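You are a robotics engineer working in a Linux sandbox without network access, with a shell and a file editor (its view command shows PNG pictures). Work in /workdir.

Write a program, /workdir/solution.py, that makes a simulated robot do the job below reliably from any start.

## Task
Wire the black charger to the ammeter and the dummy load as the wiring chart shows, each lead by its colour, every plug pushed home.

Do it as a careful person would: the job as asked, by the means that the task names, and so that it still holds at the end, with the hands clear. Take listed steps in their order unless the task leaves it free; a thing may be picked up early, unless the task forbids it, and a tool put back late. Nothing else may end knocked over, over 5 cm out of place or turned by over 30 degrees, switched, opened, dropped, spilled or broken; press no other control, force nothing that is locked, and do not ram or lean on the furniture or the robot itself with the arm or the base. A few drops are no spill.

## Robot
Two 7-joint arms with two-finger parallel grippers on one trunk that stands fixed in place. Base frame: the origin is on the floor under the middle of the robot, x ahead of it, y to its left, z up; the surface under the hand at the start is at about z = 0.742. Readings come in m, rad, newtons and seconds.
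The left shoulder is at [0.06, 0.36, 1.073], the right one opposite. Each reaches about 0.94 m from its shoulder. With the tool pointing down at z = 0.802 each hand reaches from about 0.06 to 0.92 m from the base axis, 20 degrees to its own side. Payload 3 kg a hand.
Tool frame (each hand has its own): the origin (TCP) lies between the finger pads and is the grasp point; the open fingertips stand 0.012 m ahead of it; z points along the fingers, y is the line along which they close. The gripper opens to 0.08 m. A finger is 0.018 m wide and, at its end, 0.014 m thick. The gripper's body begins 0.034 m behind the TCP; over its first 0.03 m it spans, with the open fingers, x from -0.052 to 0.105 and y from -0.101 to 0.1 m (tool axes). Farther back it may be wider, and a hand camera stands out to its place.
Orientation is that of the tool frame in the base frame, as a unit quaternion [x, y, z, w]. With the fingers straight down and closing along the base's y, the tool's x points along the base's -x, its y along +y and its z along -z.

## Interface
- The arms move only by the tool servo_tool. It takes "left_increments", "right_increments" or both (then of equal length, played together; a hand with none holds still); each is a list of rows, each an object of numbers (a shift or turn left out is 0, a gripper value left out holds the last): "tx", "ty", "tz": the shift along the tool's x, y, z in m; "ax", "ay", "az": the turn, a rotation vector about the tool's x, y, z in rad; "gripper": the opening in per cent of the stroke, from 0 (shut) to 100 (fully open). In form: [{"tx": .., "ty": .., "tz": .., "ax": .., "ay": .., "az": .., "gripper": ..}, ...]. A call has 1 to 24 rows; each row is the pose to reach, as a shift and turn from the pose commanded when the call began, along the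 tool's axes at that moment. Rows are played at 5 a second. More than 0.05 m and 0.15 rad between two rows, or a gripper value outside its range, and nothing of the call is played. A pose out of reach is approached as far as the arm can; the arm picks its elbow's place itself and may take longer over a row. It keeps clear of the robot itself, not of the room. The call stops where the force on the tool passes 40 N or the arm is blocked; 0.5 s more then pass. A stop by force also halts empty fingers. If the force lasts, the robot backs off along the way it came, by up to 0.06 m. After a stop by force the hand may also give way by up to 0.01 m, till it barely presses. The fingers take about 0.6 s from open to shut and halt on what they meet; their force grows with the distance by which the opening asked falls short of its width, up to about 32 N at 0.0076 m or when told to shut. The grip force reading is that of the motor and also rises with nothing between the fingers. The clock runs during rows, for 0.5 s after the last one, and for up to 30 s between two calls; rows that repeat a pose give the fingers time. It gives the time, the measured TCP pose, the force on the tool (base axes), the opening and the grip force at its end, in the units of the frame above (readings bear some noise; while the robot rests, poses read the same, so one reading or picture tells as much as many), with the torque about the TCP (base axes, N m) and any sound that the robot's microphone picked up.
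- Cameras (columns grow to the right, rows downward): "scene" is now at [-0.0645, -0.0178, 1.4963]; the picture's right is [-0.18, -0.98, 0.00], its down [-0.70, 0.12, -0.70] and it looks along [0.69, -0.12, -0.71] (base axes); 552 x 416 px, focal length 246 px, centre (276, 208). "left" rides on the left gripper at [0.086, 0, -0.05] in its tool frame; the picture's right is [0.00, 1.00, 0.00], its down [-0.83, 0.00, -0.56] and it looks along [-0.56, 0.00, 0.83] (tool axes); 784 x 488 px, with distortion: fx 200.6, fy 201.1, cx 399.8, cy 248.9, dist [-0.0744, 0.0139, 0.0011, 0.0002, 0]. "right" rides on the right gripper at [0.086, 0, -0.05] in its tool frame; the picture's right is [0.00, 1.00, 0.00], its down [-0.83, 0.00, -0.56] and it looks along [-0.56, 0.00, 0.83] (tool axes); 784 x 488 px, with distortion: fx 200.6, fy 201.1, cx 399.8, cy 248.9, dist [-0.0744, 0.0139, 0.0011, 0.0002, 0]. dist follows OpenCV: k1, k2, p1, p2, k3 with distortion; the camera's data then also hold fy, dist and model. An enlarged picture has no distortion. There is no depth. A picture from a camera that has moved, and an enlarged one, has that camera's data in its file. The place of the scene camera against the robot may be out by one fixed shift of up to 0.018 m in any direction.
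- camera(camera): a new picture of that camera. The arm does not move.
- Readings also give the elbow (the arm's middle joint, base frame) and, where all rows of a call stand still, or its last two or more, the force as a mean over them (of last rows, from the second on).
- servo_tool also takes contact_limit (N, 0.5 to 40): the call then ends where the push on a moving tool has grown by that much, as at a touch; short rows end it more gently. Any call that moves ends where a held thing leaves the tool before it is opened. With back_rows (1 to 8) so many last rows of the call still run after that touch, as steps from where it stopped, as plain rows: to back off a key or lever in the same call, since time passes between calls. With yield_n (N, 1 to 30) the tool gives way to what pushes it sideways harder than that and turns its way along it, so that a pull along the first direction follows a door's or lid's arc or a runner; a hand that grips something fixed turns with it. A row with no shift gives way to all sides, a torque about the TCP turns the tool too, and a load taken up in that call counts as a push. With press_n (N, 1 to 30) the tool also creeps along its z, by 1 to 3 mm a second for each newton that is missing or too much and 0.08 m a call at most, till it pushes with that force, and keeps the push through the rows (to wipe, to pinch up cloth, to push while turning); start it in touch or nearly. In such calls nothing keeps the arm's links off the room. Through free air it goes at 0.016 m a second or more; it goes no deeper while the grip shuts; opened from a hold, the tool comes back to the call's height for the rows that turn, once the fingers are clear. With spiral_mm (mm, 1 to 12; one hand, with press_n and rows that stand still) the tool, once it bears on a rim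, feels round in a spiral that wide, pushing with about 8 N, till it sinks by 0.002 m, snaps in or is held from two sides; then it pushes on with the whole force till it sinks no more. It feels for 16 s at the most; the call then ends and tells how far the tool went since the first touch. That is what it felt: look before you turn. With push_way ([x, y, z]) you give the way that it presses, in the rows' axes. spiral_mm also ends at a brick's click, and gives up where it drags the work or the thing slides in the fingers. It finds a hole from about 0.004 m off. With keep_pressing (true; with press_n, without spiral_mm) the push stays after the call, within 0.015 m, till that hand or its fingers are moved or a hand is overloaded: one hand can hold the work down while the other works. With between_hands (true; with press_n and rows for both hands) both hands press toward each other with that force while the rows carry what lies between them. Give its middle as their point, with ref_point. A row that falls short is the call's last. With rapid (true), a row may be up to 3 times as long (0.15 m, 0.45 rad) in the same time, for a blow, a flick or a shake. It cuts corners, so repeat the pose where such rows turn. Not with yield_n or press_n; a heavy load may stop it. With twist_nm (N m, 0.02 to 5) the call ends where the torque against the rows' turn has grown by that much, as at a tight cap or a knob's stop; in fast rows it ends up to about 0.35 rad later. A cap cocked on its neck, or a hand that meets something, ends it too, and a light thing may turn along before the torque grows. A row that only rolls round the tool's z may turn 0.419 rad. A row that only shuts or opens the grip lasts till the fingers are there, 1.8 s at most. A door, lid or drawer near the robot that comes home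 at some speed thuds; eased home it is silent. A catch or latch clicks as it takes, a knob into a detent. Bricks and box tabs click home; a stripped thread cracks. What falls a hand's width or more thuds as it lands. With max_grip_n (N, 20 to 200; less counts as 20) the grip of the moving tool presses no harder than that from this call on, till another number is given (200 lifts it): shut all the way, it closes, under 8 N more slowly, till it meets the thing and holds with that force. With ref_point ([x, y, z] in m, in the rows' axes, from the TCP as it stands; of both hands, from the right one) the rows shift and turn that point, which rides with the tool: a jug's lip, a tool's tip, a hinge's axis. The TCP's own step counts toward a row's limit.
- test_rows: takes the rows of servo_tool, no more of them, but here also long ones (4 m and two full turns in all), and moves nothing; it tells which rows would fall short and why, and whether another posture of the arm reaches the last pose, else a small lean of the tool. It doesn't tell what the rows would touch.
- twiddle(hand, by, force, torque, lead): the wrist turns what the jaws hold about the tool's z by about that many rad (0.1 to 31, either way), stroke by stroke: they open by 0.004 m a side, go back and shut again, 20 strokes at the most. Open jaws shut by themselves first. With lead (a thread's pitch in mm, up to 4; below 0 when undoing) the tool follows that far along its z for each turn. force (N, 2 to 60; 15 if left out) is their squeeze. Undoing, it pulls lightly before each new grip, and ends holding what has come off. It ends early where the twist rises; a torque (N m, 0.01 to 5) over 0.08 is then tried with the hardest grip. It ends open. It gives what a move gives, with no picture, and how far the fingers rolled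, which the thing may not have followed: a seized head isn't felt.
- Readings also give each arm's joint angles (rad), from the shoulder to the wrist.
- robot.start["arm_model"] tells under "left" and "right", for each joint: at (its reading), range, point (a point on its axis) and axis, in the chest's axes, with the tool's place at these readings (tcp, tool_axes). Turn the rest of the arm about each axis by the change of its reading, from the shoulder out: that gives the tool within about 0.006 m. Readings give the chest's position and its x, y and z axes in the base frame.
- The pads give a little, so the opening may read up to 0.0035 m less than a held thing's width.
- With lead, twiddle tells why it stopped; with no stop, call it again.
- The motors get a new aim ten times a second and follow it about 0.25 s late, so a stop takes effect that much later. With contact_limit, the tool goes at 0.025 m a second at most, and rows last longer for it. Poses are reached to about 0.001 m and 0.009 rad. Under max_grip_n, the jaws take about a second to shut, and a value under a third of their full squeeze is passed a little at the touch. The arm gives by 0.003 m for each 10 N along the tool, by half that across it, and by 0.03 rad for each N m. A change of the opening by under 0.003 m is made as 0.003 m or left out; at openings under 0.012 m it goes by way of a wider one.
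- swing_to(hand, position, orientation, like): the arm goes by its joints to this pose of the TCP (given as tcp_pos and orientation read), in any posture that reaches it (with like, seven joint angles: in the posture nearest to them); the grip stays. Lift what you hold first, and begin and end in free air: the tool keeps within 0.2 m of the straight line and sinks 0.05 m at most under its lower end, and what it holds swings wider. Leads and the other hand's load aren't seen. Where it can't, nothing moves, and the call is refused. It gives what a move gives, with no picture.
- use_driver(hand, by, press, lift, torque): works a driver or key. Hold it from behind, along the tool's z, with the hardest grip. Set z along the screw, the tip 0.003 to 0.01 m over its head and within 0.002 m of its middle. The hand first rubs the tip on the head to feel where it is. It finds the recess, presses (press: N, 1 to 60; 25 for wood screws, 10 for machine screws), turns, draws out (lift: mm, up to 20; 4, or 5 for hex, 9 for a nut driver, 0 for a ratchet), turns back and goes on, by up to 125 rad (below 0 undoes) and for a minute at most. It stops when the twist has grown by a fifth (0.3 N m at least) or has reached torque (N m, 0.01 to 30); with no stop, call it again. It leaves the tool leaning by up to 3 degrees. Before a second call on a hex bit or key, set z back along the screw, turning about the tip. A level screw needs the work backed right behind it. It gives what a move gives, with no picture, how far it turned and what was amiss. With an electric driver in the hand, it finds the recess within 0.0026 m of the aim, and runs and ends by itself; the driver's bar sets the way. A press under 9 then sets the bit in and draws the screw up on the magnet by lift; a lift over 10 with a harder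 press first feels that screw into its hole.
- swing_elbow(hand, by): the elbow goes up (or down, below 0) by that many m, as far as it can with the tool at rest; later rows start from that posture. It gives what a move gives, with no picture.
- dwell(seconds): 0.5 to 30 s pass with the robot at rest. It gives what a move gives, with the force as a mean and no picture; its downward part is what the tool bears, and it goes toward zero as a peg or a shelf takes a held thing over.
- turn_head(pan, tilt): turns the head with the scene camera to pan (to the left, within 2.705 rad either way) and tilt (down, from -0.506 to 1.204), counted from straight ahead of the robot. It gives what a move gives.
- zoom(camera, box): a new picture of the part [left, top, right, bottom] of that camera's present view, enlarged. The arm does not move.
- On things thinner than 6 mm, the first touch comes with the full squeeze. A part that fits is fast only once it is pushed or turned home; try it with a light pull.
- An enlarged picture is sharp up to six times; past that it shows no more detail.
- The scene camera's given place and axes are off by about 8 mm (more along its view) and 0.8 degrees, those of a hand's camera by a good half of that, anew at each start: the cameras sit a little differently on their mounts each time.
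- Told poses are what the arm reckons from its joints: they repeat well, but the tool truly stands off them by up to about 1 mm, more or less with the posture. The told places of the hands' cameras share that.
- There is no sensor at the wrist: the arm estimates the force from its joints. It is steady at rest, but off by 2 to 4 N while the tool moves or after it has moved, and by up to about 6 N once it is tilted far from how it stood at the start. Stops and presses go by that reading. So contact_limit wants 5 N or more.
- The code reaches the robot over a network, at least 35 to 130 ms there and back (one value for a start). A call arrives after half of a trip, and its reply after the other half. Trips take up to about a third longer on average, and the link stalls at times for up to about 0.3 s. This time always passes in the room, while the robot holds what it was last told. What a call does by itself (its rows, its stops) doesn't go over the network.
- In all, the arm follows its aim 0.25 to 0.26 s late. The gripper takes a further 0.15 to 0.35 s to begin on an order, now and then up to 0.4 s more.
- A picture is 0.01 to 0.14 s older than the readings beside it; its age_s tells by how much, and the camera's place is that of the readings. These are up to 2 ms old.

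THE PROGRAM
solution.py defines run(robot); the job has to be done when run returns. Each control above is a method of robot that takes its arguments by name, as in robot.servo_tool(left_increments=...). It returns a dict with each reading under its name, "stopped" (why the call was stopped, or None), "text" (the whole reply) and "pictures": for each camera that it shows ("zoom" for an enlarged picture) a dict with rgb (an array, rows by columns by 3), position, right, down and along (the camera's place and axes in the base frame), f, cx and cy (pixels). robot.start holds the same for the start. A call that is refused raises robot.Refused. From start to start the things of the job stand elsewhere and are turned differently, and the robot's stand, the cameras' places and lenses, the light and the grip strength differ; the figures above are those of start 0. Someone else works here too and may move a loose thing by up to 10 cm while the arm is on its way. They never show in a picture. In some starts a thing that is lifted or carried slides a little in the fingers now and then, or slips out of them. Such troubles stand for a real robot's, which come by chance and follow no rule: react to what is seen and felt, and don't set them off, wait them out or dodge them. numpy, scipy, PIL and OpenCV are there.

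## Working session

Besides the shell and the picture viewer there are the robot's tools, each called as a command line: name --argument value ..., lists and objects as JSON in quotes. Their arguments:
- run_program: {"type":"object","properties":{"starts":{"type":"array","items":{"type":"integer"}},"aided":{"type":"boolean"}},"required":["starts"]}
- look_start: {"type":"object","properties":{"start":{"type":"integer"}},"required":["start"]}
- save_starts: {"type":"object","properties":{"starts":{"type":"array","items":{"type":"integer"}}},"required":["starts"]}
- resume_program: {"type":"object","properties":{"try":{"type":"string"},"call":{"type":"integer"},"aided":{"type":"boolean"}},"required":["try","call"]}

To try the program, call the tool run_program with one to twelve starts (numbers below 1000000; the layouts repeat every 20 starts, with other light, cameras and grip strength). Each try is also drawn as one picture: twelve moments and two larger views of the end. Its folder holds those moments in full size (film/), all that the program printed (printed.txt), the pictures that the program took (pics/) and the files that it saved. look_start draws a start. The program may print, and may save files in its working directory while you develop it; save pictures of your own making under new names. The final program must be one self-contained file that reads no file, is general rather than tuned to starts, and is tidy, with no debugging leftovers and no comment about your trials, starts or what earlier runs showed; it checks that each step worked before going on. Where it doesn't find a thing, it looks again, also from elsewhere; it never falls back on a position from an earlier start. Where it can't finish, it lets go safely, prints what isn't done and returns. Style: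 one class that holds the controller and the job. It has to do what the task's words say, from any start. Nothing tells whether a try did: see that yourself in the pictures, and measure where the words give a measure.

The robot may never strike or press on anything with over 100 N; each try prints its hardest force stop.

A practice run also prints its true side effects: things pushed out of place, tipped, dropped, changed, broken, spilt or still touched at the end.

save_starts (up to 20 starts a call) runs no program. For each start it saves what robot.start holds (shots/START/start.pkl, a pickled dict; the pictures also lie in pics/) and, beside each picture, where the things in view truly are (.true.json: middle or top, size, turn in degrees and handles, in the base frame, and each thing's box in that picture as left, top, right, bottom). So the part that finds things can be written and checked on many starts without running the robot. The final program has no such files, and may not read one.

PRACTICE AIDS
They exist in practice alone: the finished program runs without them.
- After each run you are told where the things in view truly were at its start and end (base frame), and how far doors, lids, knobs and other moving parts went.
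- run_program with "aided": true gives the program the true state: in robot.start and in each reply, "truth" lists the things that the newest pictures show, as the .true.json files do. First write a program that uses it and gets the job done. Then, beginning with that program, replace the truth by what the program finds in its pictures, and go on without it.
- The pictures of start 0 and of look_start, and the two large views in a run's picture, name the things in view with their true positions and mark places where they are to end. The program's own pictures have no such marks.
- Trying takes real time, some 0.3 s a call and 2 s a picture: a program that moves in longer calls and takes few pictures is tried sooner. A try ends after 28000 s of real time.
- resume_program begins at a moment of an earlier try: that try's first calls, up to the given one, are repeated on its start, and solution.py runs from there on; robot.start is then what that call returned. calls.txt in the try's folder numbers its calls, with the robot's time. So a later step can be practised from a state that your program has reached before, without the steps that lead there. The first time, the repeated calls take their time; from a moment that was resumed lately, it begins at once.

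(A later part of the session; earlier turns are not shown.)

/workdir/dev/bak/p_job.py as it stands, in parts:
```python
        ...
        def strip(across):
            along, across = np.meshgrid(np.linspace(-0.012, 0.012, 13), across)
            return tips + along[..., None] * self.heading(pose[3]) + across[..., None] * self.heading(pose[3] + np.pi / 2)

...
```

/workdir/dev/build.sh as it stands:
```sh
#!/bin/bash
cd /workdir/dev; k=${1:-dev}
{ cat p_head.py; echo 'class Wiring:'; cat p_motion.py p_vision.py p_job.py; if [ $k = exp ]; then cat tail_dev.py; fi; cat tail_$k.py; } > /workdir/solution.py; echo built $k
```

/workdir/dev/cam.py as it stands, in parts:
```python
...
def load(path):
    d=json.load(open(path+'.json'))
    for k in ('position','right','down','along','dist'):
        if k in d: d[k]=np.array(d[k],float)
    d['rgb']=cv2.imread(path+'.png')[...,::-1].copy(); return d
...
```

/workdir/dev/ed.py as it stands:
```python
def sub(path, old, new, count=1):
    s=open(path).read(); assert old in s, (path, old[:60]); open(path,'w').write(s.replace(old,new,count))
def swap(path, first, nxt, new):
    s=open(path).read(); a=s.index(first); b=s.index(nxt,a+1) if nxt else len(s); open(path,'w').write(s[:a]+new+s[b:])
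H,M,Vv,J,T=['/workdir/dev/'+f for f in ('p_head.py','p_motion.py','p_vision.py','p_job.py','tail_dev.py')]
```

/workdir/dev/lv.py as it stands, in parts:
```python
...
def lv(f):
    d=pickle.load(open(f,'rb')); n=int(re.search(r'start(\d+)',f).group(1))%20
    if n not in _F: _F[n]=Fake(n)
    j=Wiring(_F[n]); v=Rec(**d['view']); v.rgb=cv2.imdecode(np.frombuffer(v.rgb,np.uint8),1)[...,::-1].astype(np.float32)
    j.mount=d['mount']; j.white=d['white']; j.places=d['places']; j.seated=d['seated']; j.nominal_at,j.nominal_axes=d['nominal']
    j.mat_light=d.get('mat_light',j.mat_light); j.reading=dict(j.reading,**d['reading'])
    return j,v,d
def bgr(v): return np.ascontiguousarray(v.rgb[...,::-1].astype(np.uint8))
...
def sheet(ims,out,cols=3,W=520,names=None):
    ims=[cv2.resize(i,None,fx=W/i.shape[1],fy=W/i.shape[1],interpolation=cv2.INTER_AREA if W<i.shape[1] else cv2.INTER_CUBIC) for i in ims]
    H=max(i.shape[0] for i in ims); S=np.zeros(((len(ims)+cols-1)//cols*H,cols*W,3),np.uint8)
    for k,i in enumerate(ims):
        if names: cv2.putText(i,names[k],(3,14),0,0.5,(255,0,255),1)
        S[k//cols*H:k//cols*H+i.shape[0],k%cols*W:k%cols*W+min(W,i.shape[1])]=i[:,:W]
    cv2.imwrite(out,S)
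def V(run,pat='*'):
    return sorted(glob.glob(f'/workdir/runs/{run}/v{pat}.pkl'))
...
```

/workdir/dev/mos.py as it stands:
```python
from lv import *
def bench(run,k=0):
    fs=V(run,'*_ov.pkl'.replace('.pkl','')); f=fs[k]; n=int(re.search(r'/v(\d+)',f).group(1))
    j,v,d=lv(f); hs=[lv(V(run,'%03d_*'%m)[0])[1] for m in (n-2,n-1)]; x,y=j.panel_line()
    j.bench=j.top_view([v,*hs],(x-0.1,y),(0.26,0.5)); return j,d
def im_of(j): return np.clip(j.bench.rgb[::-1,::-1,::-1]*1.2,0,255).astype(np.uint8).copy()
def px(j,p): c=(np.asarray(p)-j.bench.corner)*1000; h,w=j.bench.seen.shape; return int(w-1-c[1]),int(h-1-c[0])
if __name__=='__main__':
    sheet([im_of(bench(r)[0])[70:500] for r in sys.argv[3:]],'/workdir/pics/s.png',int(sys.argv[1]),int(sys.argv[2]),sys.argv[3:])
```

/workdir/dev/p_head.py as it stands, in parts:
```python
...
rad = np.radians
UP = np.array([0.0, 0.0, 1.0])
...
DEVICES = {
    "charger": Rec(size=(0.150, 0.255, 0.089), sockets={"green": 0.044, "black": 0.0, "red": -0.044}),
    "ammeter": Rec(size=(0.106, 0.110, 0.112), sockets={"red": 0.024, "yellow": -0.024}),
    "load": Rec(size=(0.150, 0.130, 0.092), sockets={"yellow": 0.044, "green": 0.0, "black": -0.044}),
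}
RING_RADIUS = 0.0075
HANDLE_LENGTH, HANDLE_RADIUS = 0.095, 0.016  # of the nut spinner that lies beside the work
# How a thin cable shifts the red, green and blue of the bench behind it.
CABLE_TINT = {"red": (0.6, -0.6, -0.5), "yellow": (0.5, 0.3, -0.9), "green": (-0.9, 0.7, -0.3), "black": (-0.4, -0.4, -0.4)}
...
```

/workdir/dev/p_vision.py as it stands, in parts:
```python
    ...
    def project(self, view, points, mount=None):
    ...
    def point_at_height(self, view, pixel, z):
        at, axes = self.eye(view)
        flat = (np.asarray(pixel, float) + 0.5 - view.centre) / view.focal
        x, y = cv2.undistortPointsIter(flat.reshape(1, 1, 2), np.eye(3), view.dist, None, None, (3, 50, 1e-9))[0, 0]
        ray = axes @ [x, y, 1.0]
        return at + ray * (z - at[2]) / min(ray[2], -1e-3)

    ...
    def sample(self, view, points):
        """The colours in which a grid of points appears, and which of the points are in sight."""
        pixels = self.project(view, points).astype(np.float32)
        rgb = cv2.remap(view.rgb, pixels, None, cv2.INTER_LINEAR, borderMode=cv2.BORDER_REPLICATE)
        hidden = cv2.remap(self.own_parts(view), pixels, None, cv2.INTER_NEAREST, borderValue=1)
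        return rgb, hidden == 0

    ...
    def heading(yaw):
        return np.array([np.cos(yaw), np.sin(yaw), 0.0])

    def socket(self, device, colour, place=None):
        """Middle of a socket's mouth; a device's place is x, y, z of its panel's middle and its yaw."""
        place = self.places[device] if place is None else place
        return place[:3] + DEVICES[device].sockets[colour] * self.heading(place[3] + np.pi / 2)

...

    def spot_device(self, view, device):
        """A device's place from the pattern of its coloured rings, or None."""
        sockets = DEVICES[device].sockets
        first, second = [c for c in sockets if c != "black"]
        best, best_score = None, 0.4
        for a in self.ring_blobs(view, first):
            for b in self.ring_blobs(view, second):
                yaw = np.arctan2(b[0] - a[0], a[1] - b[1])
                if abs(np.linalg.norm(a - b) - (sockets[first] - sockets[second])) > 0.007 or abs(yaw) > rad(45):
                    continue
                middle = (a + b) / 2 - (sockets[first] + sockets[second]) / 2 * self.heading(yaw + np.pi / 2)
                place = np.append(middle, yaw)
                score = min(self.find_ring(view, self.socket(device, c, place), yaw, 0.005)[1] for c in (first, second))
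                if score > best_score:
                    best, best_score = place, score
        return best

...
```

```bash
cd /workdir; grep -v '^$' runs/035_start14/printed.txt | awk '/\[ 3[0-9][0-9]\.|\[ 4[0-9][0-9]\.|\[ 6[0-9][0-9]\.|\[ 7[0-3][0-9]\./' | grep -v "swing\|landing" | cut -c1-210 | head -60; grep -h "] look" runs/035_start14/printed.txt | sed 's/look . .*\[(/ /' | cut -c1-60 | head -24 | tr '\n' ' '; grep calibrated runs/035_start14/printed.txt | cut -c1-200
```

```text
[ 315.7] look 0 r(0.476,-0.135,52|0.05 e1) r(0.440,-0.108,51|0.05 e1) b(0.553,-0.057,67|0.26 e1) g(0.432,-0.027,-100|0.06 e2) g(0.477,-0.036,-100|0.07 e2) []
[ 315.7] MOVE wire black right charger c2.46 [[0.545, -0.076, 67.0, 22.0, 0.0], [0.603, 0.117, 14.0, 22.0, 0.0]] v43 stuck  2s
[ 332.8]   picked err [-0.3  0.3] hold [ 20.4921 -12.4     22.1974] w 0.0121 grip 37.3
[ 364.6] look 0 r(0.456,-0.099,45|0.07 e1) r(0.476,-0.135,52|0.13 e1) b(0.557,0.112,16|0.19 e1) g(0.432,-0.027,-100|0.04 e1) g(0.477,-0.035,-100|0.06 e2) []
[ 370.9] MOVE wire black left charger c0.88 [[0.536, 0.105, 16.0, 27.0, 0.0], [0.602, 0.117, 14.0, 27.0, 0.0]] v50 stuck  6s
[ 385.3]   picked err [-0.1  0.8] hold [ 21.8624 -13.5     27.1702] w 0.0121 grip 37.2
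[ 391.1]   hold [ 21.9 -13.5  27.2] > unclear err [ 0.1 -1.1 -1.9] w 0.0121
[ 395.1]    * the left tool went since the first touch: [0.0053, 0.0032, -0.0006] | stopped in row 5 (left hand): it sank and bears again, or is held from two sides @feel_in
[ 407.8]    * heard: snap @push_home
[ 409.8]   INSERT True [ 1.3  2.1 -0.9] 11/-3@-4.4 17/-3@-3.5 13/1@1.3 2/2@1.3
[ 425.6] look 0 r(0.477,-0.135,52|0.09 e1) r(0.474,-0.092,41|0.14 e1) g(0.433,-0.027,-100|0.07 e2) g(0.478,-0.036,-100|0.08 e2) []
[ 425.6] MOVE wire green left charger c2.25 [[0.437, -0.006, -101.0, 27.0, 0.0], [0.593, 0.161, 14.0, 27.0, 0.0]] v57 stuck  2s
[ 443.5]   picked err [0.7 0.5] hold [ 21.6266 -13.      27.0066] w 0.0121 grip 37.0
[ 452.3]   hold [ 21.6 -13.   27. ] > [ 22.8 -13.2  27.3] err [ 0.1 -0.  -0. ] w 0.0121
[ 456.2]    * the left tool went since the first touch: [0.0062, 0.0017, 0.0005] | stopped in row 5 (left hand): it sank and bears again, or is held from two sides @feel_in
[ 461.2]    * heard: snap @push_home
[ 463.4]   INSERT True [-0.4  0.1  0.3] 10/-0@-4.4 8/-1@-0.4 4/-0@-0.4
[ 481.5] look 0 r(0.477,-0.136,52|0.09 e1) r(0.474,-0.092,41|0.15 e1) g(0.478,-0.036,-99|0.08 e2) []
[ 481.5] MOVE wire green left load c2.75 [[0.482, -0.014, -100.0, 27.0, 0.0], [0.632, -0.199, 0.0, 27.0, 0.0]] v64 stuck  2s
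[ 499.7]   picked err [1.  0.8] hold [ 22.2056 -12.9     27.345 ] w 0.0121 grip 36.3
[ 611.8] look 0 r(0.484,-0.093,27|0.09 e1) []
[ 617.2] MOVE wire red left charger c2.77 [[0.464, -0.103, 28.0, 27.0, 0.0], [0.612, 0.075, 14.0, 27.0, 0.0]] v76 stuck  4s
[ 634.5]   picked err [0.7 0.5] hold [ 21.3021 -12.7     26.9766] w 0.0121 grip 34.9
[ 646.3]   hold [ 21.3 -12.7  27. ] > [ 21.1 -12.2  27.7] err [-0.   0.1  0.3] w 0.0121
[ 650.2]    * the left tool went since the first touch: [0.0, -0.0001, -0.0004] @feel_in
[ 668.4]   INSERT False [-19.    0.2   0.5] 2/0@-19.0
[ 671.8]   hold [ 21.1 -12.2  27.7] > [ 21.3 -12.3  28. ] err [ 0.5  0.3 -0.1] w 0.0121
[ 676.6]    * the left tool went since the first touch: [0.0005, -0.0013, 0.0003] @feel_in
[ 695.0]   INSERT False [-18.8  -1.6   0.2] 1/0@-18.8
[ 729.6] look 0 r(0.453,0.008,-2|0.19 e1) []
[ 735.5] MOVE wire red right charger c1.44 [[0.431, 0.009, -2.0, 27.0, 0.0], [0.612, 0.075, 14.0, 27.0, 0.0]] v84 stuck  7s
[  46.3] look 0 r(0.477,-0.136,52|0.05 e1) r(0.441,-0.108,51 [  86.1] look 0 r(0.476,-0.136,52|0.05 e1) r(0.440,-0.108,52 [ 147.2] look 0 r(0.477,-0.136,52|0.04 e1) r(0.440,-0.108,51 [ 190.5] look 0 r(0.477,-0.136,52|0.05 e1) r(0.440,-0.108,51 [ 259.5] look 0 r(0.440,-0.108,52|0.05 e1) r(0.476,-0.136,52 [ 315.7] look 0 r(0.476,-0.135,52|0.05 e1) r(0.440,-0.108,51 [ 364.6] look 0 r(0.456,-0.099,45|0.07 e1) r(0.476,-0.135,52 [ 425.6] look 0 r(0.477,-0.135,52|0.09 e1) r(0.474,-0.092,41 [ 481.5] look 0 r(0.477,-0.136,52|0.09 e1) r(0.474,-0.092,41 [ 543.8] look 0 r(0.477,-0.135,52|0.09 e1) r(0.480,-0.091,41 [ 611.8] look 0 r(0.484,-0.093,27|0.09 e1) [] [ 729.6] look 0 r(0.453,0.008,-2|0.19 e1) [] [ 835.2] look 0 r(0.515,0.130,17|0.05 e1) [] [ 950.8] look 0 r(0.475,0.153,30|0.04 e0) [] [1055.9] look 0 r(0.475,0.057,4|0.08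 e1) [] [1180.7] look 0 r(0.515,0.145,23|0.05 e1) [] [1238.4] look 0 r(0.455,0.155,32|0.06 e1) [] [1289.7] look 0 r(0.515,0.117,2|0.05 e2) [] [1340.9] look 0 r(0.557,0.149,6|0.05 e1) [] [1398.1] look 0 r(0.455,0.154,27|0.06 e2) [] [1450.2] look 0 r(0.537,0.149,8|0.07 e1) [] [1507.2] look 0 r(0.455,0.154,30|0.08 e0) [] [1555.1] look 0 r(0.419,0.211,71|0.06 e2) [] [1620.2] look 0 r(0.535,0.148,7|0.04 e1) [] [  43.9] calibrated {'charger': array([0.6238, 0.1219, 0.784 , 0.2451]), 'ammeter': array([ 0.6543, -0.025 ,  0.784 , -0.0078]), 'load': array([ 0.6539, -0.1993,  0.7839,  0.003 ])} {'left': array([ 0
```

```bash
cd /workdir/dev; python3 - <<'E'
from mos import *
r='035_start14'
ims=[];names=[]
for k in (5,6,7,8,10,11,12,13,16):
    j,d=bench(r,k); im=im_of(j)
    v=j.bench.views[1]
    im=bgr(v)[::-1,::-1].copy(); H,W=im.shape[:2]
    for c in DEVICES['charger'].sockets:
        p=j.project(v,j.socket('charger',c)); cv2.circle(im,(int(W-1-p[0]),int(H-1-p[1])),3,(255,0,255),-1)
    n=int(re.search(r'/v(\d+)',V(r,'*_ov')[k]).group(1)); j2,v2,d2=lv(V(r,'%03d_*'%(n-3))[0])
    im=bgr(v2)[::-1,::-1].copy(); H,W=im.shape[:2]
    for c in DEVICES['charger'].sockets:
        p=j.project(v2,j.socket('charger',c)); cv2.circle(im,(int(W-1-p[0]),int(H-1-p[1])),2,(255,0,255),-1)
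    print(k,n,j.places['charger'],[(t['centre'],t['yaw']) for t in d2['truth'] if 'charger' in t['name']])
    ims.append(np.clip(im*1.4,0,255).astype(np.uint8)); names.append('%d v%d'%(k,n))
sheet(ims,'/workdir/pics/s.png',3,600,names)
E
```

```text
5 43 [0.6231 0.1218 0.784  0.2435] []
6 50 [0.623  0.1218 0.784  0.2435] []
7 57 [0.6241 0.1235 0.784  0.239 ] []
8 64 [0.6241 0.1234 0.784  0.239 ] []
10 76 [0.6229 0.1231 0.784  0.2389] []
11 84 [0.6229 0.1231 0.784  0.2389] []
12 92 [0.6234 0.1103 0.784  0.2387] []
13 100 [0.6365 0.11   0.784  0.2392] []
16 122 [0.6526 0.1101 0.784  0.2394] []
```

View /workdir/pics/s.png

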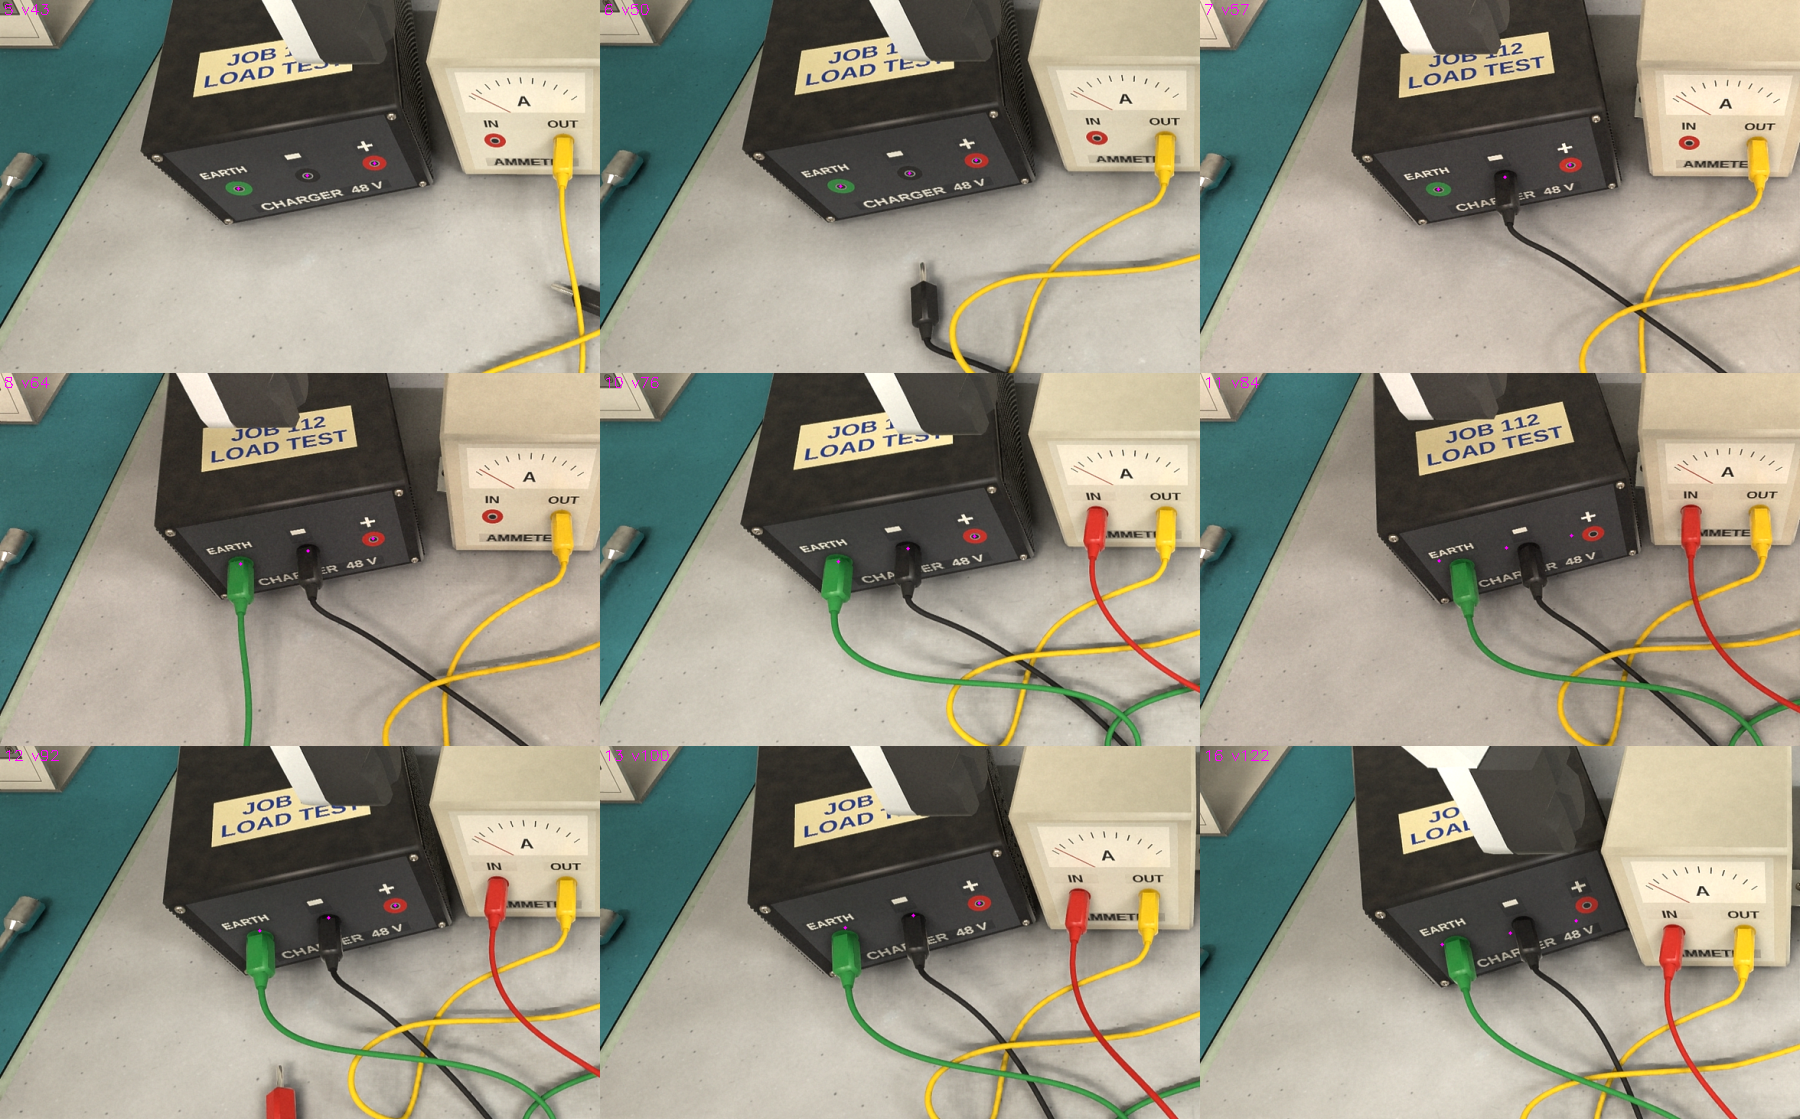

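```bash
cd /workdir; grep -v '^$' runs/035_start14/printed.txt | awk '/\[ (7[3-9][0-9]|8[0-9][0-9]|9[0-9][0-9])\.|\[1[01][0-9][0-9]\./' | grep "hold\|landing\|went\|INSERT" | cut -c1-170; ls runs/035_start14 | sed -n '80,100p' | tr '\n' ' '; python3 dev/lv.py 035_start14 3 600 77 78 79 86 87 88 94 95 96
```

```text
[ 740.2]   landing 0.000 clutter 0.00 thr 0.00
[ 749.9]   picked err [-0.8  1.3] hold [ 21.8942 -13.      26.9623] w 0.0164 grip 36.4
[ 760.3]   hold [ 21.9 -13.   27. ] > unclear err [-0.  -2.6 -0. ] w 0.0164
[ 764.0]    * the right tool went since the first touch: [0.0014, -0.0009, -0.0013] @feel_in
[ 782.2]   INSERT False [-18.4  -0.8  -0.7] 0/-1@-18.4
[ 785.6]   hold [ 21.9 -13.   27. ] > [ 20.8 -12.1  24.2] err [0.5 0.4 0.2] w 0.0121
[ 789.3]    * the right tool went since the first touch: [0.0001, 0.0002, -0.0001] @feel_in
[ 807.5]   INSERT False [-18.6   0.    1. ] 2/1@-18.6
[ 840.9]   landing 0.000 clutter 0.00 thr 0.00
[ 850.7]   picked err [-1.3  1.1] hold [ 21.8126 -12.5     27.2152] w 0.0168 grip 37.1
[ 858.8]   hold [ 21.8 -12.5  27.2] > [ 23.2 -10.9  40. ] err [ 1.2 -0.2 13.3] w 0.0168
[ 863.5]    * the right tool went since the first touch: [0.0036, -0.0013, 0.006] @feel_in
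[ 883.1]   INSERT False [-12.8  -3.3   6.4] 4/-2@-12.8 2/-2@-12.8
[ 886.5]   hold [ 23.2 -10.9  40. ] > [ 25.6 -13.5  49.5] err [ 6.2 -2.8 33.2] w 0.0121
[ 890.4]    * the right tool went since the first touch: [0.0002, -0.0005, 0.0002] @feel_in
[ 915.5]   INSERT False [ 8.2 -4.7 -5.2] 11/1@-9.1 16/3@-7.7 18/2@-3.5 20/2@-0.4 19/3@4.2 19/3@8.4 4/0@8.2
[ 961.4]   landing 0.000 clutter 0.00 thr 0.00
[ 971.1]   picked err [ 0.1 -0.1] hold [ 21.8282 -13.1     26.937 ] w 0.0121 grip 36.9
[ 981.0]   hold [ 21.8 -13.1  26.9] > [ 22.5 -12.8  27.7] err [0.6 0.6 0.6] w 0.0121
[ 987.1]    * the left tool went since the first touch: [0.0037, 0.004, 0.005] | stopped in row 5 (left hand): it sank and bears again, or is held from two sides @feel_in
[1002.4]   INSERT False [-9.7  2.3  4.5] 9/-1@-10.5 16/-2@-9.5 4/2@-9.5 4/1@-9.6 1/1@-9.7
[1005.8]   hold [ 22.5 -12.8  27.7] > [ 23.3 -13.3  33.7] err [0.5 0.6 0.4] w 0.0121
[1009.6]    * the left tool went since the first touch: [0.0106, -0.0055, 0.0017] | stopped in row 5 (left hand): it sank and bears again, or is held from two sides @feel
[1022.2]   INSERT False [-2.5 -6.8  1.6] 
[1067.3]   landing 0.000 clutter 0.00 thr 0.00
[1078.9]   picked err [-1.   1.4] hold [ 21.8789 -11.9     27.0943] w 0.0121 grip 37.3
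[1088.8]   hold [ 21.9 -11.9  27.1] > [ 21.7 -10.8  26.3] err [-0.4  0.1 -0.6] w 0.0121
[1093.6]    * the right tool went since the first touch: [0.0033, 0.0004, -0.0007] | stopped in row 5 (right hand): it sank and bears again, or is held from two sides @fe
[1116.3]   INSERT False [ 7.3 -3.3 -1.8] 13/3@-8.9 18/3@-8.8 18/2@-5.5 20/2@-2.1 21/2@1.3 20/3@5.2 25/-1@8.9 -1/-4@8.7 7/-2@8.0 2/-1@7.3
[1119.9]   hold [ 21.7 -10.8  26.3] > [ 20.9 -10.6  24.6] err [ 0.   0.  -0.2] w 0.0121
[1125.6]    * the right tool went since the first touch: [0.0056, -0.0024, 0.0021] @feel_in
[1151.8]   INSERT False [ 7.7 -5.6  1.3] 13/4@-5.9 17/3@-3.6 20/2@-0.5 17/2@3.2 19/2@7.5 27/3@10.1 5/-4@8.1 3/-1@7.7
[1187.1]   landing 0.000 clutter 0.00 thr 0.00
[1196.8]   picked err [-1.3  1.8] hold [ 21.9215 -13.1     26.929 ] w 0.0121 grip 37.3
v074_ovZ.pkl v075_ovZ.pkl v076_ov.pkl v077_pickZ.pkl v078_pickZ.pkl v079_holdZ.pkl v080_holdZ.pkl v081_ovZ.pkl v082_ovZ.pkl v083_ovZ.pkl v084_ov.pkl v085_pickZ.pkl v086_pickZ.pkl v087_holdZ.pkl v088_holdZ.pkl v089_ovZ.pkl v090_ovZ.pkl v091_ovZ.pkl v092_ov.pkl v093_pickZ.pkl v094_pickZ.pkl 
```

View /workdir/pics/s.png

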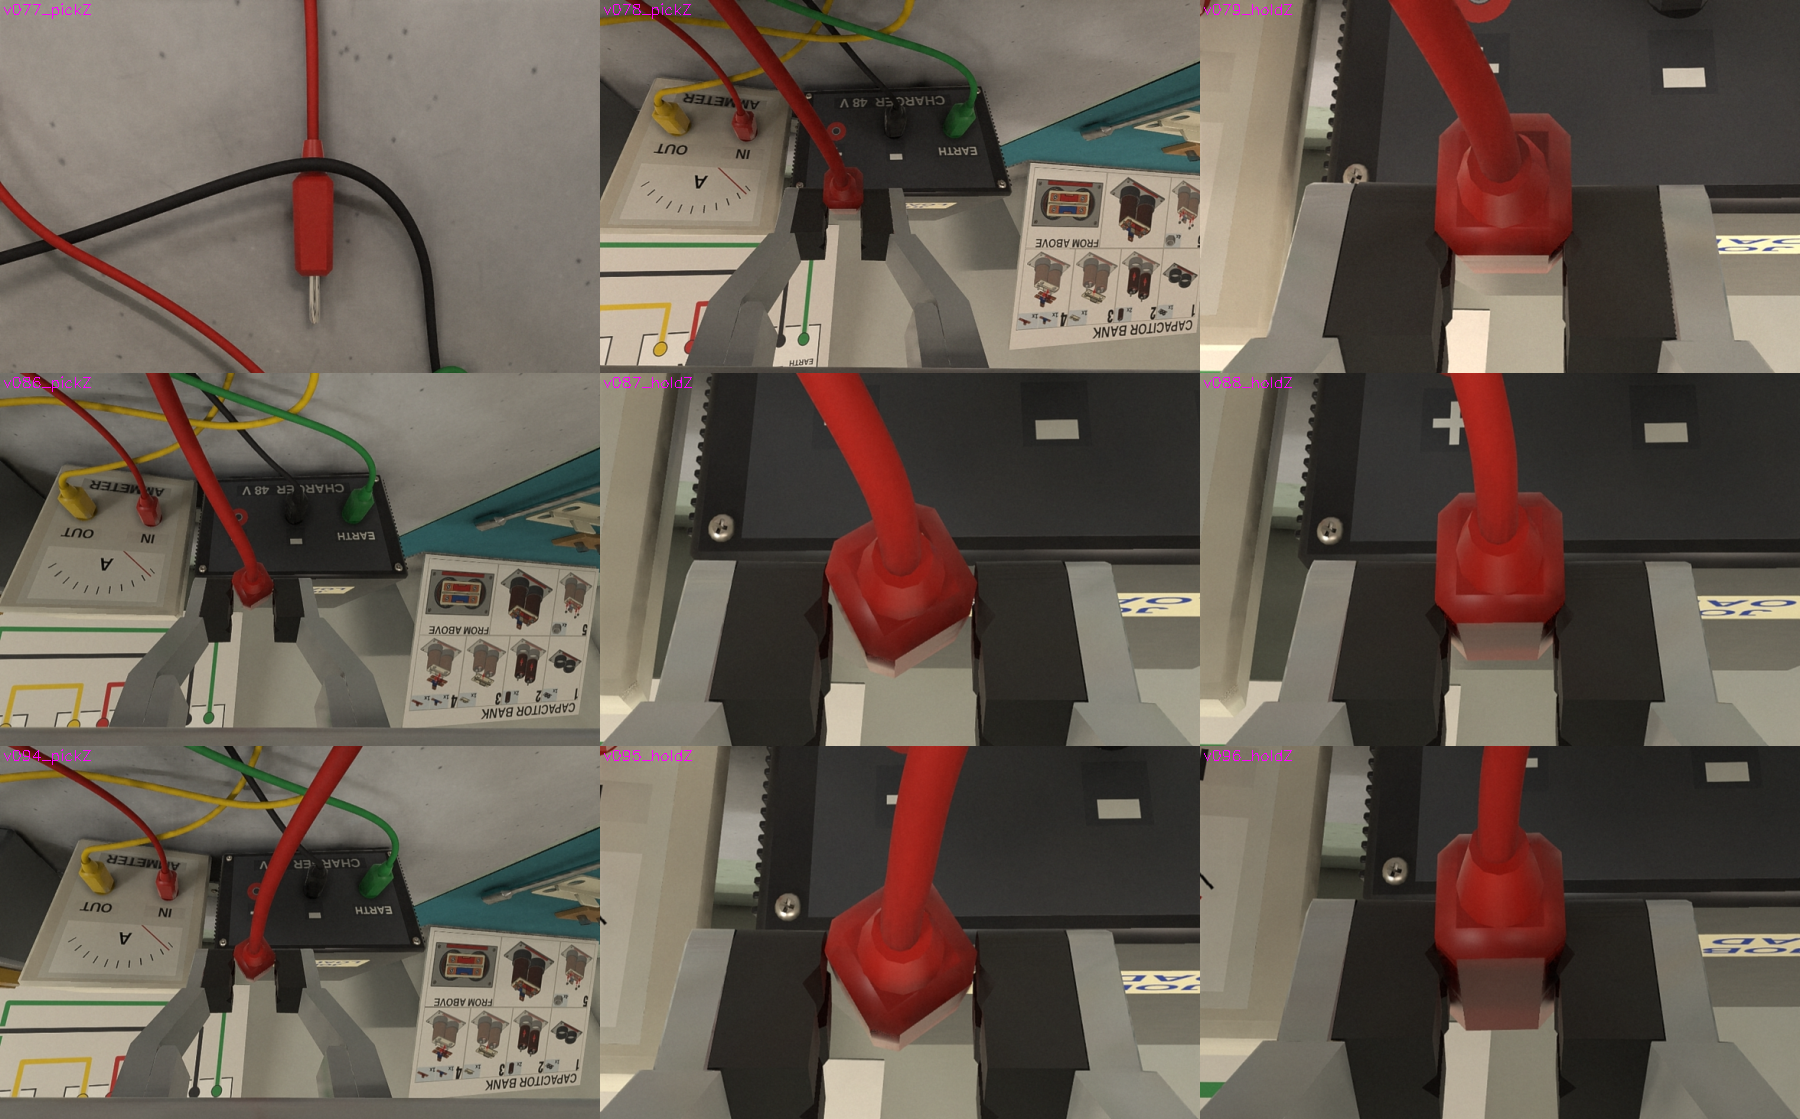

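```bash
cd /workdir; grep -v '^$' runs/035_start14/printed.txt | awk '/\[ 6[12][0-9]\./' | grep landing; grep -h "INSERT" runs/0[123]*/printed.txt | python3 -c "
import sys,re,collections
ok=[];bad=[]
for l in sys.stdin:
    m=re.findall(r'(-?\d+)/(-?\d+)@(-?[\d.]+)',l)
    if len(m)<2: continue
    (ok if 'True' in l else bad).append((float(m[0][2]),l.strip()[9:130]))
print(len(ok),len(bad)); print(collections.Counter(round(d) for d,_ in ok))
for d,l in sorted(ok)[:14]: print(l)
print()
for d,l in sorted(bad): print(l)
" | cut -c1-130 | head -60; grep -h "picked" runs/0[123]*/printed.txt | grep -o "w 0.01[0-9]*" | sort | uniq -c
```

```text
[ 622.9]   landing 0.015 clutter 0.00 thr 0.00
229 21
Counter({-4: 98, -5: 43, -3: 43, -6: 24, -2: 9, -7: 4, -1: 3, -8: 2, 0: 2, 1: 1})
  INSERT True [-3.3 -0.2  0.1] 10/4@-8.5 17/5@-7.6 16/1@-3.2 1/-7@-3.3 3/-3@-3.3 1/-2@-3.3
  INSERT True [-2.8 -0.9 -0.2] 10/2@-7.7 8/-0@-2.9 3/-1@-2.8
  INSERT True [-3.3  0.1  0.2] 11/0@-7.1 9/0@-3.7 1/0@-3.3
  INSERT True [ 0.6 -0.2 -0. ] 12/-5@-6.8 16/-4@-6.7 27/-5@-6.6 29/-3@-6.5 31/-4@-6.2 29/-0@-5.1 18/4@0.7 4/7@0.6 2/5@0.6
  INSERT True [-1.7 -0.4  0.8] 10/-0@-6.8 17/-1@-5.6 17/1@-1.6 3/1@-1.7 -0/1@-1.7
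  INSERT True [-1.8  0.1 -0.3] 9/1@-6.7 7/1@-1.7 0/-1@-1.8
  INSERT True [-1.2 -0.6 -0.1] 12/-3@-6.5 17/-2@-5.6 14/0@-1.1 3/4@-1.2 -1/1@-1.2
  INSERT True [-1.7 -0.6  0.2] 11/3@-6.4 15/2@-5.7 15/4@-1.7 1/-4@-1.7
  INSERT True [-1.8  0.2 -0.2] 10/3@-6.3 8/-0@-1.8 2/-3@-1.8
  INSERT True [-1.9  0.3  0.9] 11/-2@-6.3 8/-1@-2.0 0/0@-1.9
  INSERT True [ 0.3  0.1 -0.8] 13/3@-6.2 16/3@-5.2 23/2@-3.8 16/1@0.5 3/-2@0.3 0/-3@0.3
  INSERT True [-1.2  0.4  0.2] 9/2@-6.2 8/0@-1.3 1/-3@-1.2
  INSERT True [-1.2  0.7 -2. ] 11/-2@-6.2 16/-2@-5.1 16/-2@-1.1 4/3@-1.2 -1/2@-1.2
  INSERT True [-1.6  0.   0.2] 11/3@-6.2 7/2@-1.5 3/0@-1.6

  INSERT False [-20.3   5.3  -6.3] -5/5@-23.1 -3/4@-21.6 -4/2@-20.9 -1/2@-20.3
  INSERT False [-16.2  -1.2   0.6] 5/-1@-16.0 2/0@-16.2
  INSERT False [-15.4   1.5  -0.3] 4/2@-15.2 2/1@-15.4
  INSERT False [-15.4   0.6  -3. ] 3/5@-15.1 1/4@-15.2 -1/4@-15.3 1/3@-15.4
  INSERT False [-12.8  -3.3   6.4] 4/-2@-12.8 2/-2@-12.8
  INSERT False [-2.  -2.3  1.4] 11/-1@-12.7 19/-0@-12.6 27/1@-11.9 29/2@-10.9 29/-0@-9.8 22/-0@-5.8 16/-0@0.3 3/0@-0.1 -1
  INSERT False [-10.5  -4.   -2.2] 11/2@-10.5 17/3@-10.0 5/0@-10.5 0/0@-10.5
  INSERT False [-9.7  2.3  4.5] 9/-1@-10.5 16/-2@-9.5 4/2@-9.5 4/1@-9.6 1/1@-9.7
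  INSERT False [-5.3  0.2 -4.8] 11/1@-9.3 14/2@-7.5 23/1@-6.1 30/2@-5.7 33/2@-5.7 33/1@-5.7 35/1@-5.3 -1/-5@-5.3 -1/-3@-5
  INSERT False [ 8.2 -4.7 -5.2] 11/1@-9.1 16/3@-7.7 18/2@-3.5 20/2@-0.4 19/3@4.2 19/3@8.4 4/0@8.2
  INSERT False [-7.9 -0.3  2.6] 12/-2@-9.0 19/-3@-8.2 25/-3@-8.1 30/-3@-7.9 32/-2@-7.7 33/-3@-7.6 35/-2@-7.5 -1/11@-7.9 3
  INSERT False [ 7.3 -3.3 -1.8] 13/3@-8.9 18/3@-8.8 18/2@-5.5 20/2@-2.1 21/2@1.3 20/3@5.2 25/-1@8.9 -1/-4@8.7 7/-2@8.0 2/
  INSERT False [-5.9 -0.6  9.3] 12/-2@-7.0 21/1@-6.9 27/-0@-6.7 31/1@-6.4 33/1@-6.1 34/-0@-5.9 34/-0@-5.7 4/-3@-5.8 2/-1@
  INSERT False [ 7.7 -5.6  1.3] 13/4@-5.9 17/3@-3.6 20/2@-0.5 17/2@3.2 19/2@7.5 27/3@10.1 5/-4@8.1 3/-1@7.7
  INSERT False [-2.4  0.8  0.2] 11/-3@-5.0 15/-3@-2.7 25/-6@-2.1 30/-5@-2.0 32/-3@-1.9 34/-2@-1.9 34/-2@-1.9 -3/14@-2.3 6
  INSERT False [-2.4  0.5  0.1] 10/-3@-4.9 14/-4@-2.9 24/-5@-2.0 28/-5@-1.8 33/-3@-1.7 33/-3@-1.7 33/-2@-1.6 0/12@-2.4 4/
  INSERT False [-2.2  0.7  0.3] 11/-4@-4.8 15/-4@-3.9 23/-5@-1.8 29/-5@-1.6 30/-3@-1.6 34/-4@-1.6 36/-2@-1.4 -1/16@-2.2 6
  INSERT False [11.3  2.2  3.3] 5/-0@0.1 3/-1@6.0 12/-0@11.6 1/-1@11.3
  INSERT False [ 8.9  0.6 -5.6] 11/0@1.9 19/0@1.7 17/0@4.2 16/-1@9.1 7/-1@8.9 2/0@8.9
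  INSERT False [ 9.4  0.4 -1.7] 11/0@2.1 17/1@2.2 18/-1@5.8 19/-1@9.6 7/-0@9.5 2/-0@9.4
  INSERT False [10.   1.  -3.8] 11/-1@2.8 17/-1@3.9 18/0@6.1 19/-1@9.9 7/-1@9.8 3/-1@10.0
      2 w 0.0117
     10 w 0.0118
      1 w 0.0119
     62 w 0.012
    106 w 0.0121
    131 w 0.0122
     19 w 0.0123
     11 w 0.0124
     15 w 0.0125
      1 w 0.0129
      1 w 0.013
      1 w 0.0132
      1 w 0.0135
      2 w 0.0137
      1 w 0.0156
      4 w 0.0164
      2 w 0.0168
```

```bash
cd /workdir/dev; python3 - <<'E'
from ed import *
sub(Vv,'''    def spot_device(self, view, device):''','''    def panel_marks(self, view, place, margin=0):
        """The white lettering and the screws of the charger's panel, seen square on, with a margin in cells."""
        across, up = (np.arange(-low - margin, high + margin + 1) * MARK_CELL for low, high in ((120, 120), (60, 72)))
        rgb, seen = self.sample(view, place[:3] + across[None, :, None] * self.heading(place[3] + np.pi / 2) + up[:, None, None] * UP)
        light = cv2.GaussianBlur(np.sqrt(rgb.min(-1)), (0, 0), 1.0)
        return np.clip(cv2.morphologyEx(light, cv2.MORPH_TOPHAT, np.ones((11, 11))) - 0.5, 0, 3) * seen

    def track_panel(self, view, place):
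        """The place, near a given one, at which the charger's panel shows as it did at first, and how well it does."""
        for margin, turns in ((80, np.arange(-24, 25, 3)), (12, np.arange(-3, 3.1, 1)), (4, np.arange(-0.9, 1, 0.3))):
            matches = []
            for turn in rad(turns):
                marks = self.panel_marks(view, place + [0, 0, 0, turn], margin)
                matches.append((*cv2.minMaxLoc(cv2.matchTemplate(marks, self.first_marks, cv2.TM_CCOEFF_NORMED))[1::2], turn))
            score, cell, turn = max(matches)
            across, up = (np.array(cell) - margin) * MARK_CELL
            pixel = self.project(view, place[:3] + across * self.heading(place[3] + turn + np.pi / 2) + up * UP)
            place = np.append(self.point_at_height(view, pixel, place[2]), place[3] + turn)
        return place, score

    def spot_device(self, view, device):''')
sub(H,'RING_RADIUS = 0.0075\n','RING_RADIUS = 0.0075\nMARK_CELL = 0.0006\n')
E
./build.sh dev; cat > t_trk.py <<'E'
from mos import *
import os
for r in sys.argv[1:]:
    first=None; ims=[]; print(r)
    fs=V(r); ovs=V(r,'*_ov')
    for i,f in enumerate(fs):
        n=int(re.search(r'/v(\d+)',f).group(1))
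        if not f.endswith('Z.pkl') or 'dev' in f or 'hold' in f: continue
        d=pickle.load(open(f,'rb')); pts=np.array(d['points'])
        if pts.shape!=(3,) or abs(pts[2]-0.784)>0.003: continue
        j,v,d=lv(f); place=j.places['charger']
        if first is None: first=j.panel_marks(v,place); p0=place; last=place
        j.first_marks=first; t=time.time(); p,s=j.track_panel(v,last); last=p
        T=[t_ for t_ in d['truth'] if t_['name']=='tested charger']
        print('  v%d %s %s'%(n,f.split('_')[-1][:-4],v.hand[0]),'%.2f'%s,'track',np.r_[(p-p0)[:2]*1000,np.degrees(p-p0)[3]].round(1),'old',np.r_[(place-p0)[:2]*1000,np.degrees(place-p0)[3]].round(1),'%.1fs'%(time.time()-t),[(q['centre'],q['yaw']) for q in T])
        ims.append(cv2.cvtColor((j.panel_marks(v,p)*85).astype(np.uint8)[::-1,::-1],cv2.COLOR_GRAY2BGR))
        if len(ims)>=24: break
    sheet(ims,'/workdir/pics/s.png',6,241)
E
python3 t_trk.py 035_start14
```

```text
built dev
035_start14
  v13 ovZ l 0.88 track [0. 0. 0.] old [0. 0. 0.] 0.4s []
  v17 ovZ r 0.86 track [-0.9 -0.8  0. ] old [ 0.5  0.4 -0.1] 0.4s []
  v23 ovZ l 0.86 track [-0.1  0.3  0. ] old [-0.6 -0.3 -0.1] 0.5s []
  v28 ovZ l 0.85 track [-0.1  0.3  0. ] old [ 0.3  0.5 -0.1] 0.5s []
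  v34 ovZ r 0.84 track [-1.4 -0.8  0. ] old [ 0.2  0.4 -0.1] 0.4s []
  v40 ovZ r 0.84 track [-1.4 -0.8  0. ] old [-0.8  0.  -0.1] 0.4s []
  v45 pickZ r 0.79 track [-1.7  0.3  0. ] old [-0.7 -0.1 -0.1] 0.5s [([0.747, 0.153, 0.786], -76.0)]
  v47 ovZ r 0.86 track [-1.4 -0.8  0. ] old [-0.7 -0.1 -0.1] 0.4s []
  v52 pickZ l 0.83 track [-1.6 -0.3  0. ] old [-0.8 -0.1 -0.1] 0.4s [([0.747, 0.153, 0.786], -76.0)]
  v54 ovZ l 0.79 track [-0.4  1.1 -0.3] old [-0.6 -0.1 -0.1] 0.5s []
  v59 pickZ l 0.75 track [-3.3  1.2  0.4] old [ 0.3  1.6 -0.4] 0.4s [([0.747, 0.154, 0.786], -76.0)]
  v61 ovZ l 0.78 track [-0.2  1.1 -0.3] old [ 0.3  1.6 -0.4] 0.4s []
  v67 ovZ l 0.79 track [-0.2  1.1 -0.3] old [ 0.2  1.5 -0.4] 0.4s []
  v73 ovZ r 0.75 track [-1.2  0.9 -0.3] old [ 0.3  1.6 -0.4] 0.4s []
  v78 pickZ l 0.75 track [ -3.7 -15.1   4.3] old [-0.9  1.2 -0.4] 0.4s [([0.743, 0.147, 0.786], -72.0)]
  v81 ovZ l 0.78 track [ -2.5 -13.9   3.6] old [-0.9  1.2 -0.4] 0.4s []
  v86 pickZ r 0.73 track [ -3.8 -14.4   3.6] old [-0.9  1.2 -0.4] 0.4s [([0.743, 0.147, 0.786], -72.0)]
  v89 ovZ r 0.75 track [ -3.7 -12.9   3.3] old [-0.9  1.2 -0.4] 0.5s []
  v94 pickZ r 0.69 track [ -3.7 -12.9   3.3] old [ -0.4 -11.6  -0.4] 0.4s [([0.743, 0.148, 0.786], -73.0)]
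  v97 ovZ r 0.77 track [  7.8 -13.5   5.3] old [ 6.6 -9.9 -0.4] 0.4s []
  v102 pickZ l 0.69 track [  8.  -14.1   5.6] old [ 12.6 -11.9  -0.3] 0.4s [([0.753, 0.151, 0.786], -71.0)]
  v105 ovZ l 0.79 track [ 11.1 -16.5   6. ] old [ 12.6 -11.9  -0.3] 0.4s []
  v110 pickZ r 0.75 track [  8.4 -17.2   5.3] old [ 16.1 -14.9  -0.3] 0.4s [([0.755, 0.15, 0.786], -70.0)]
  v113 ovZ r 0.77 track [ 35.4 -19.5   9.3] old [ 28.8 -11.8  -0.3] 0.4s []
```

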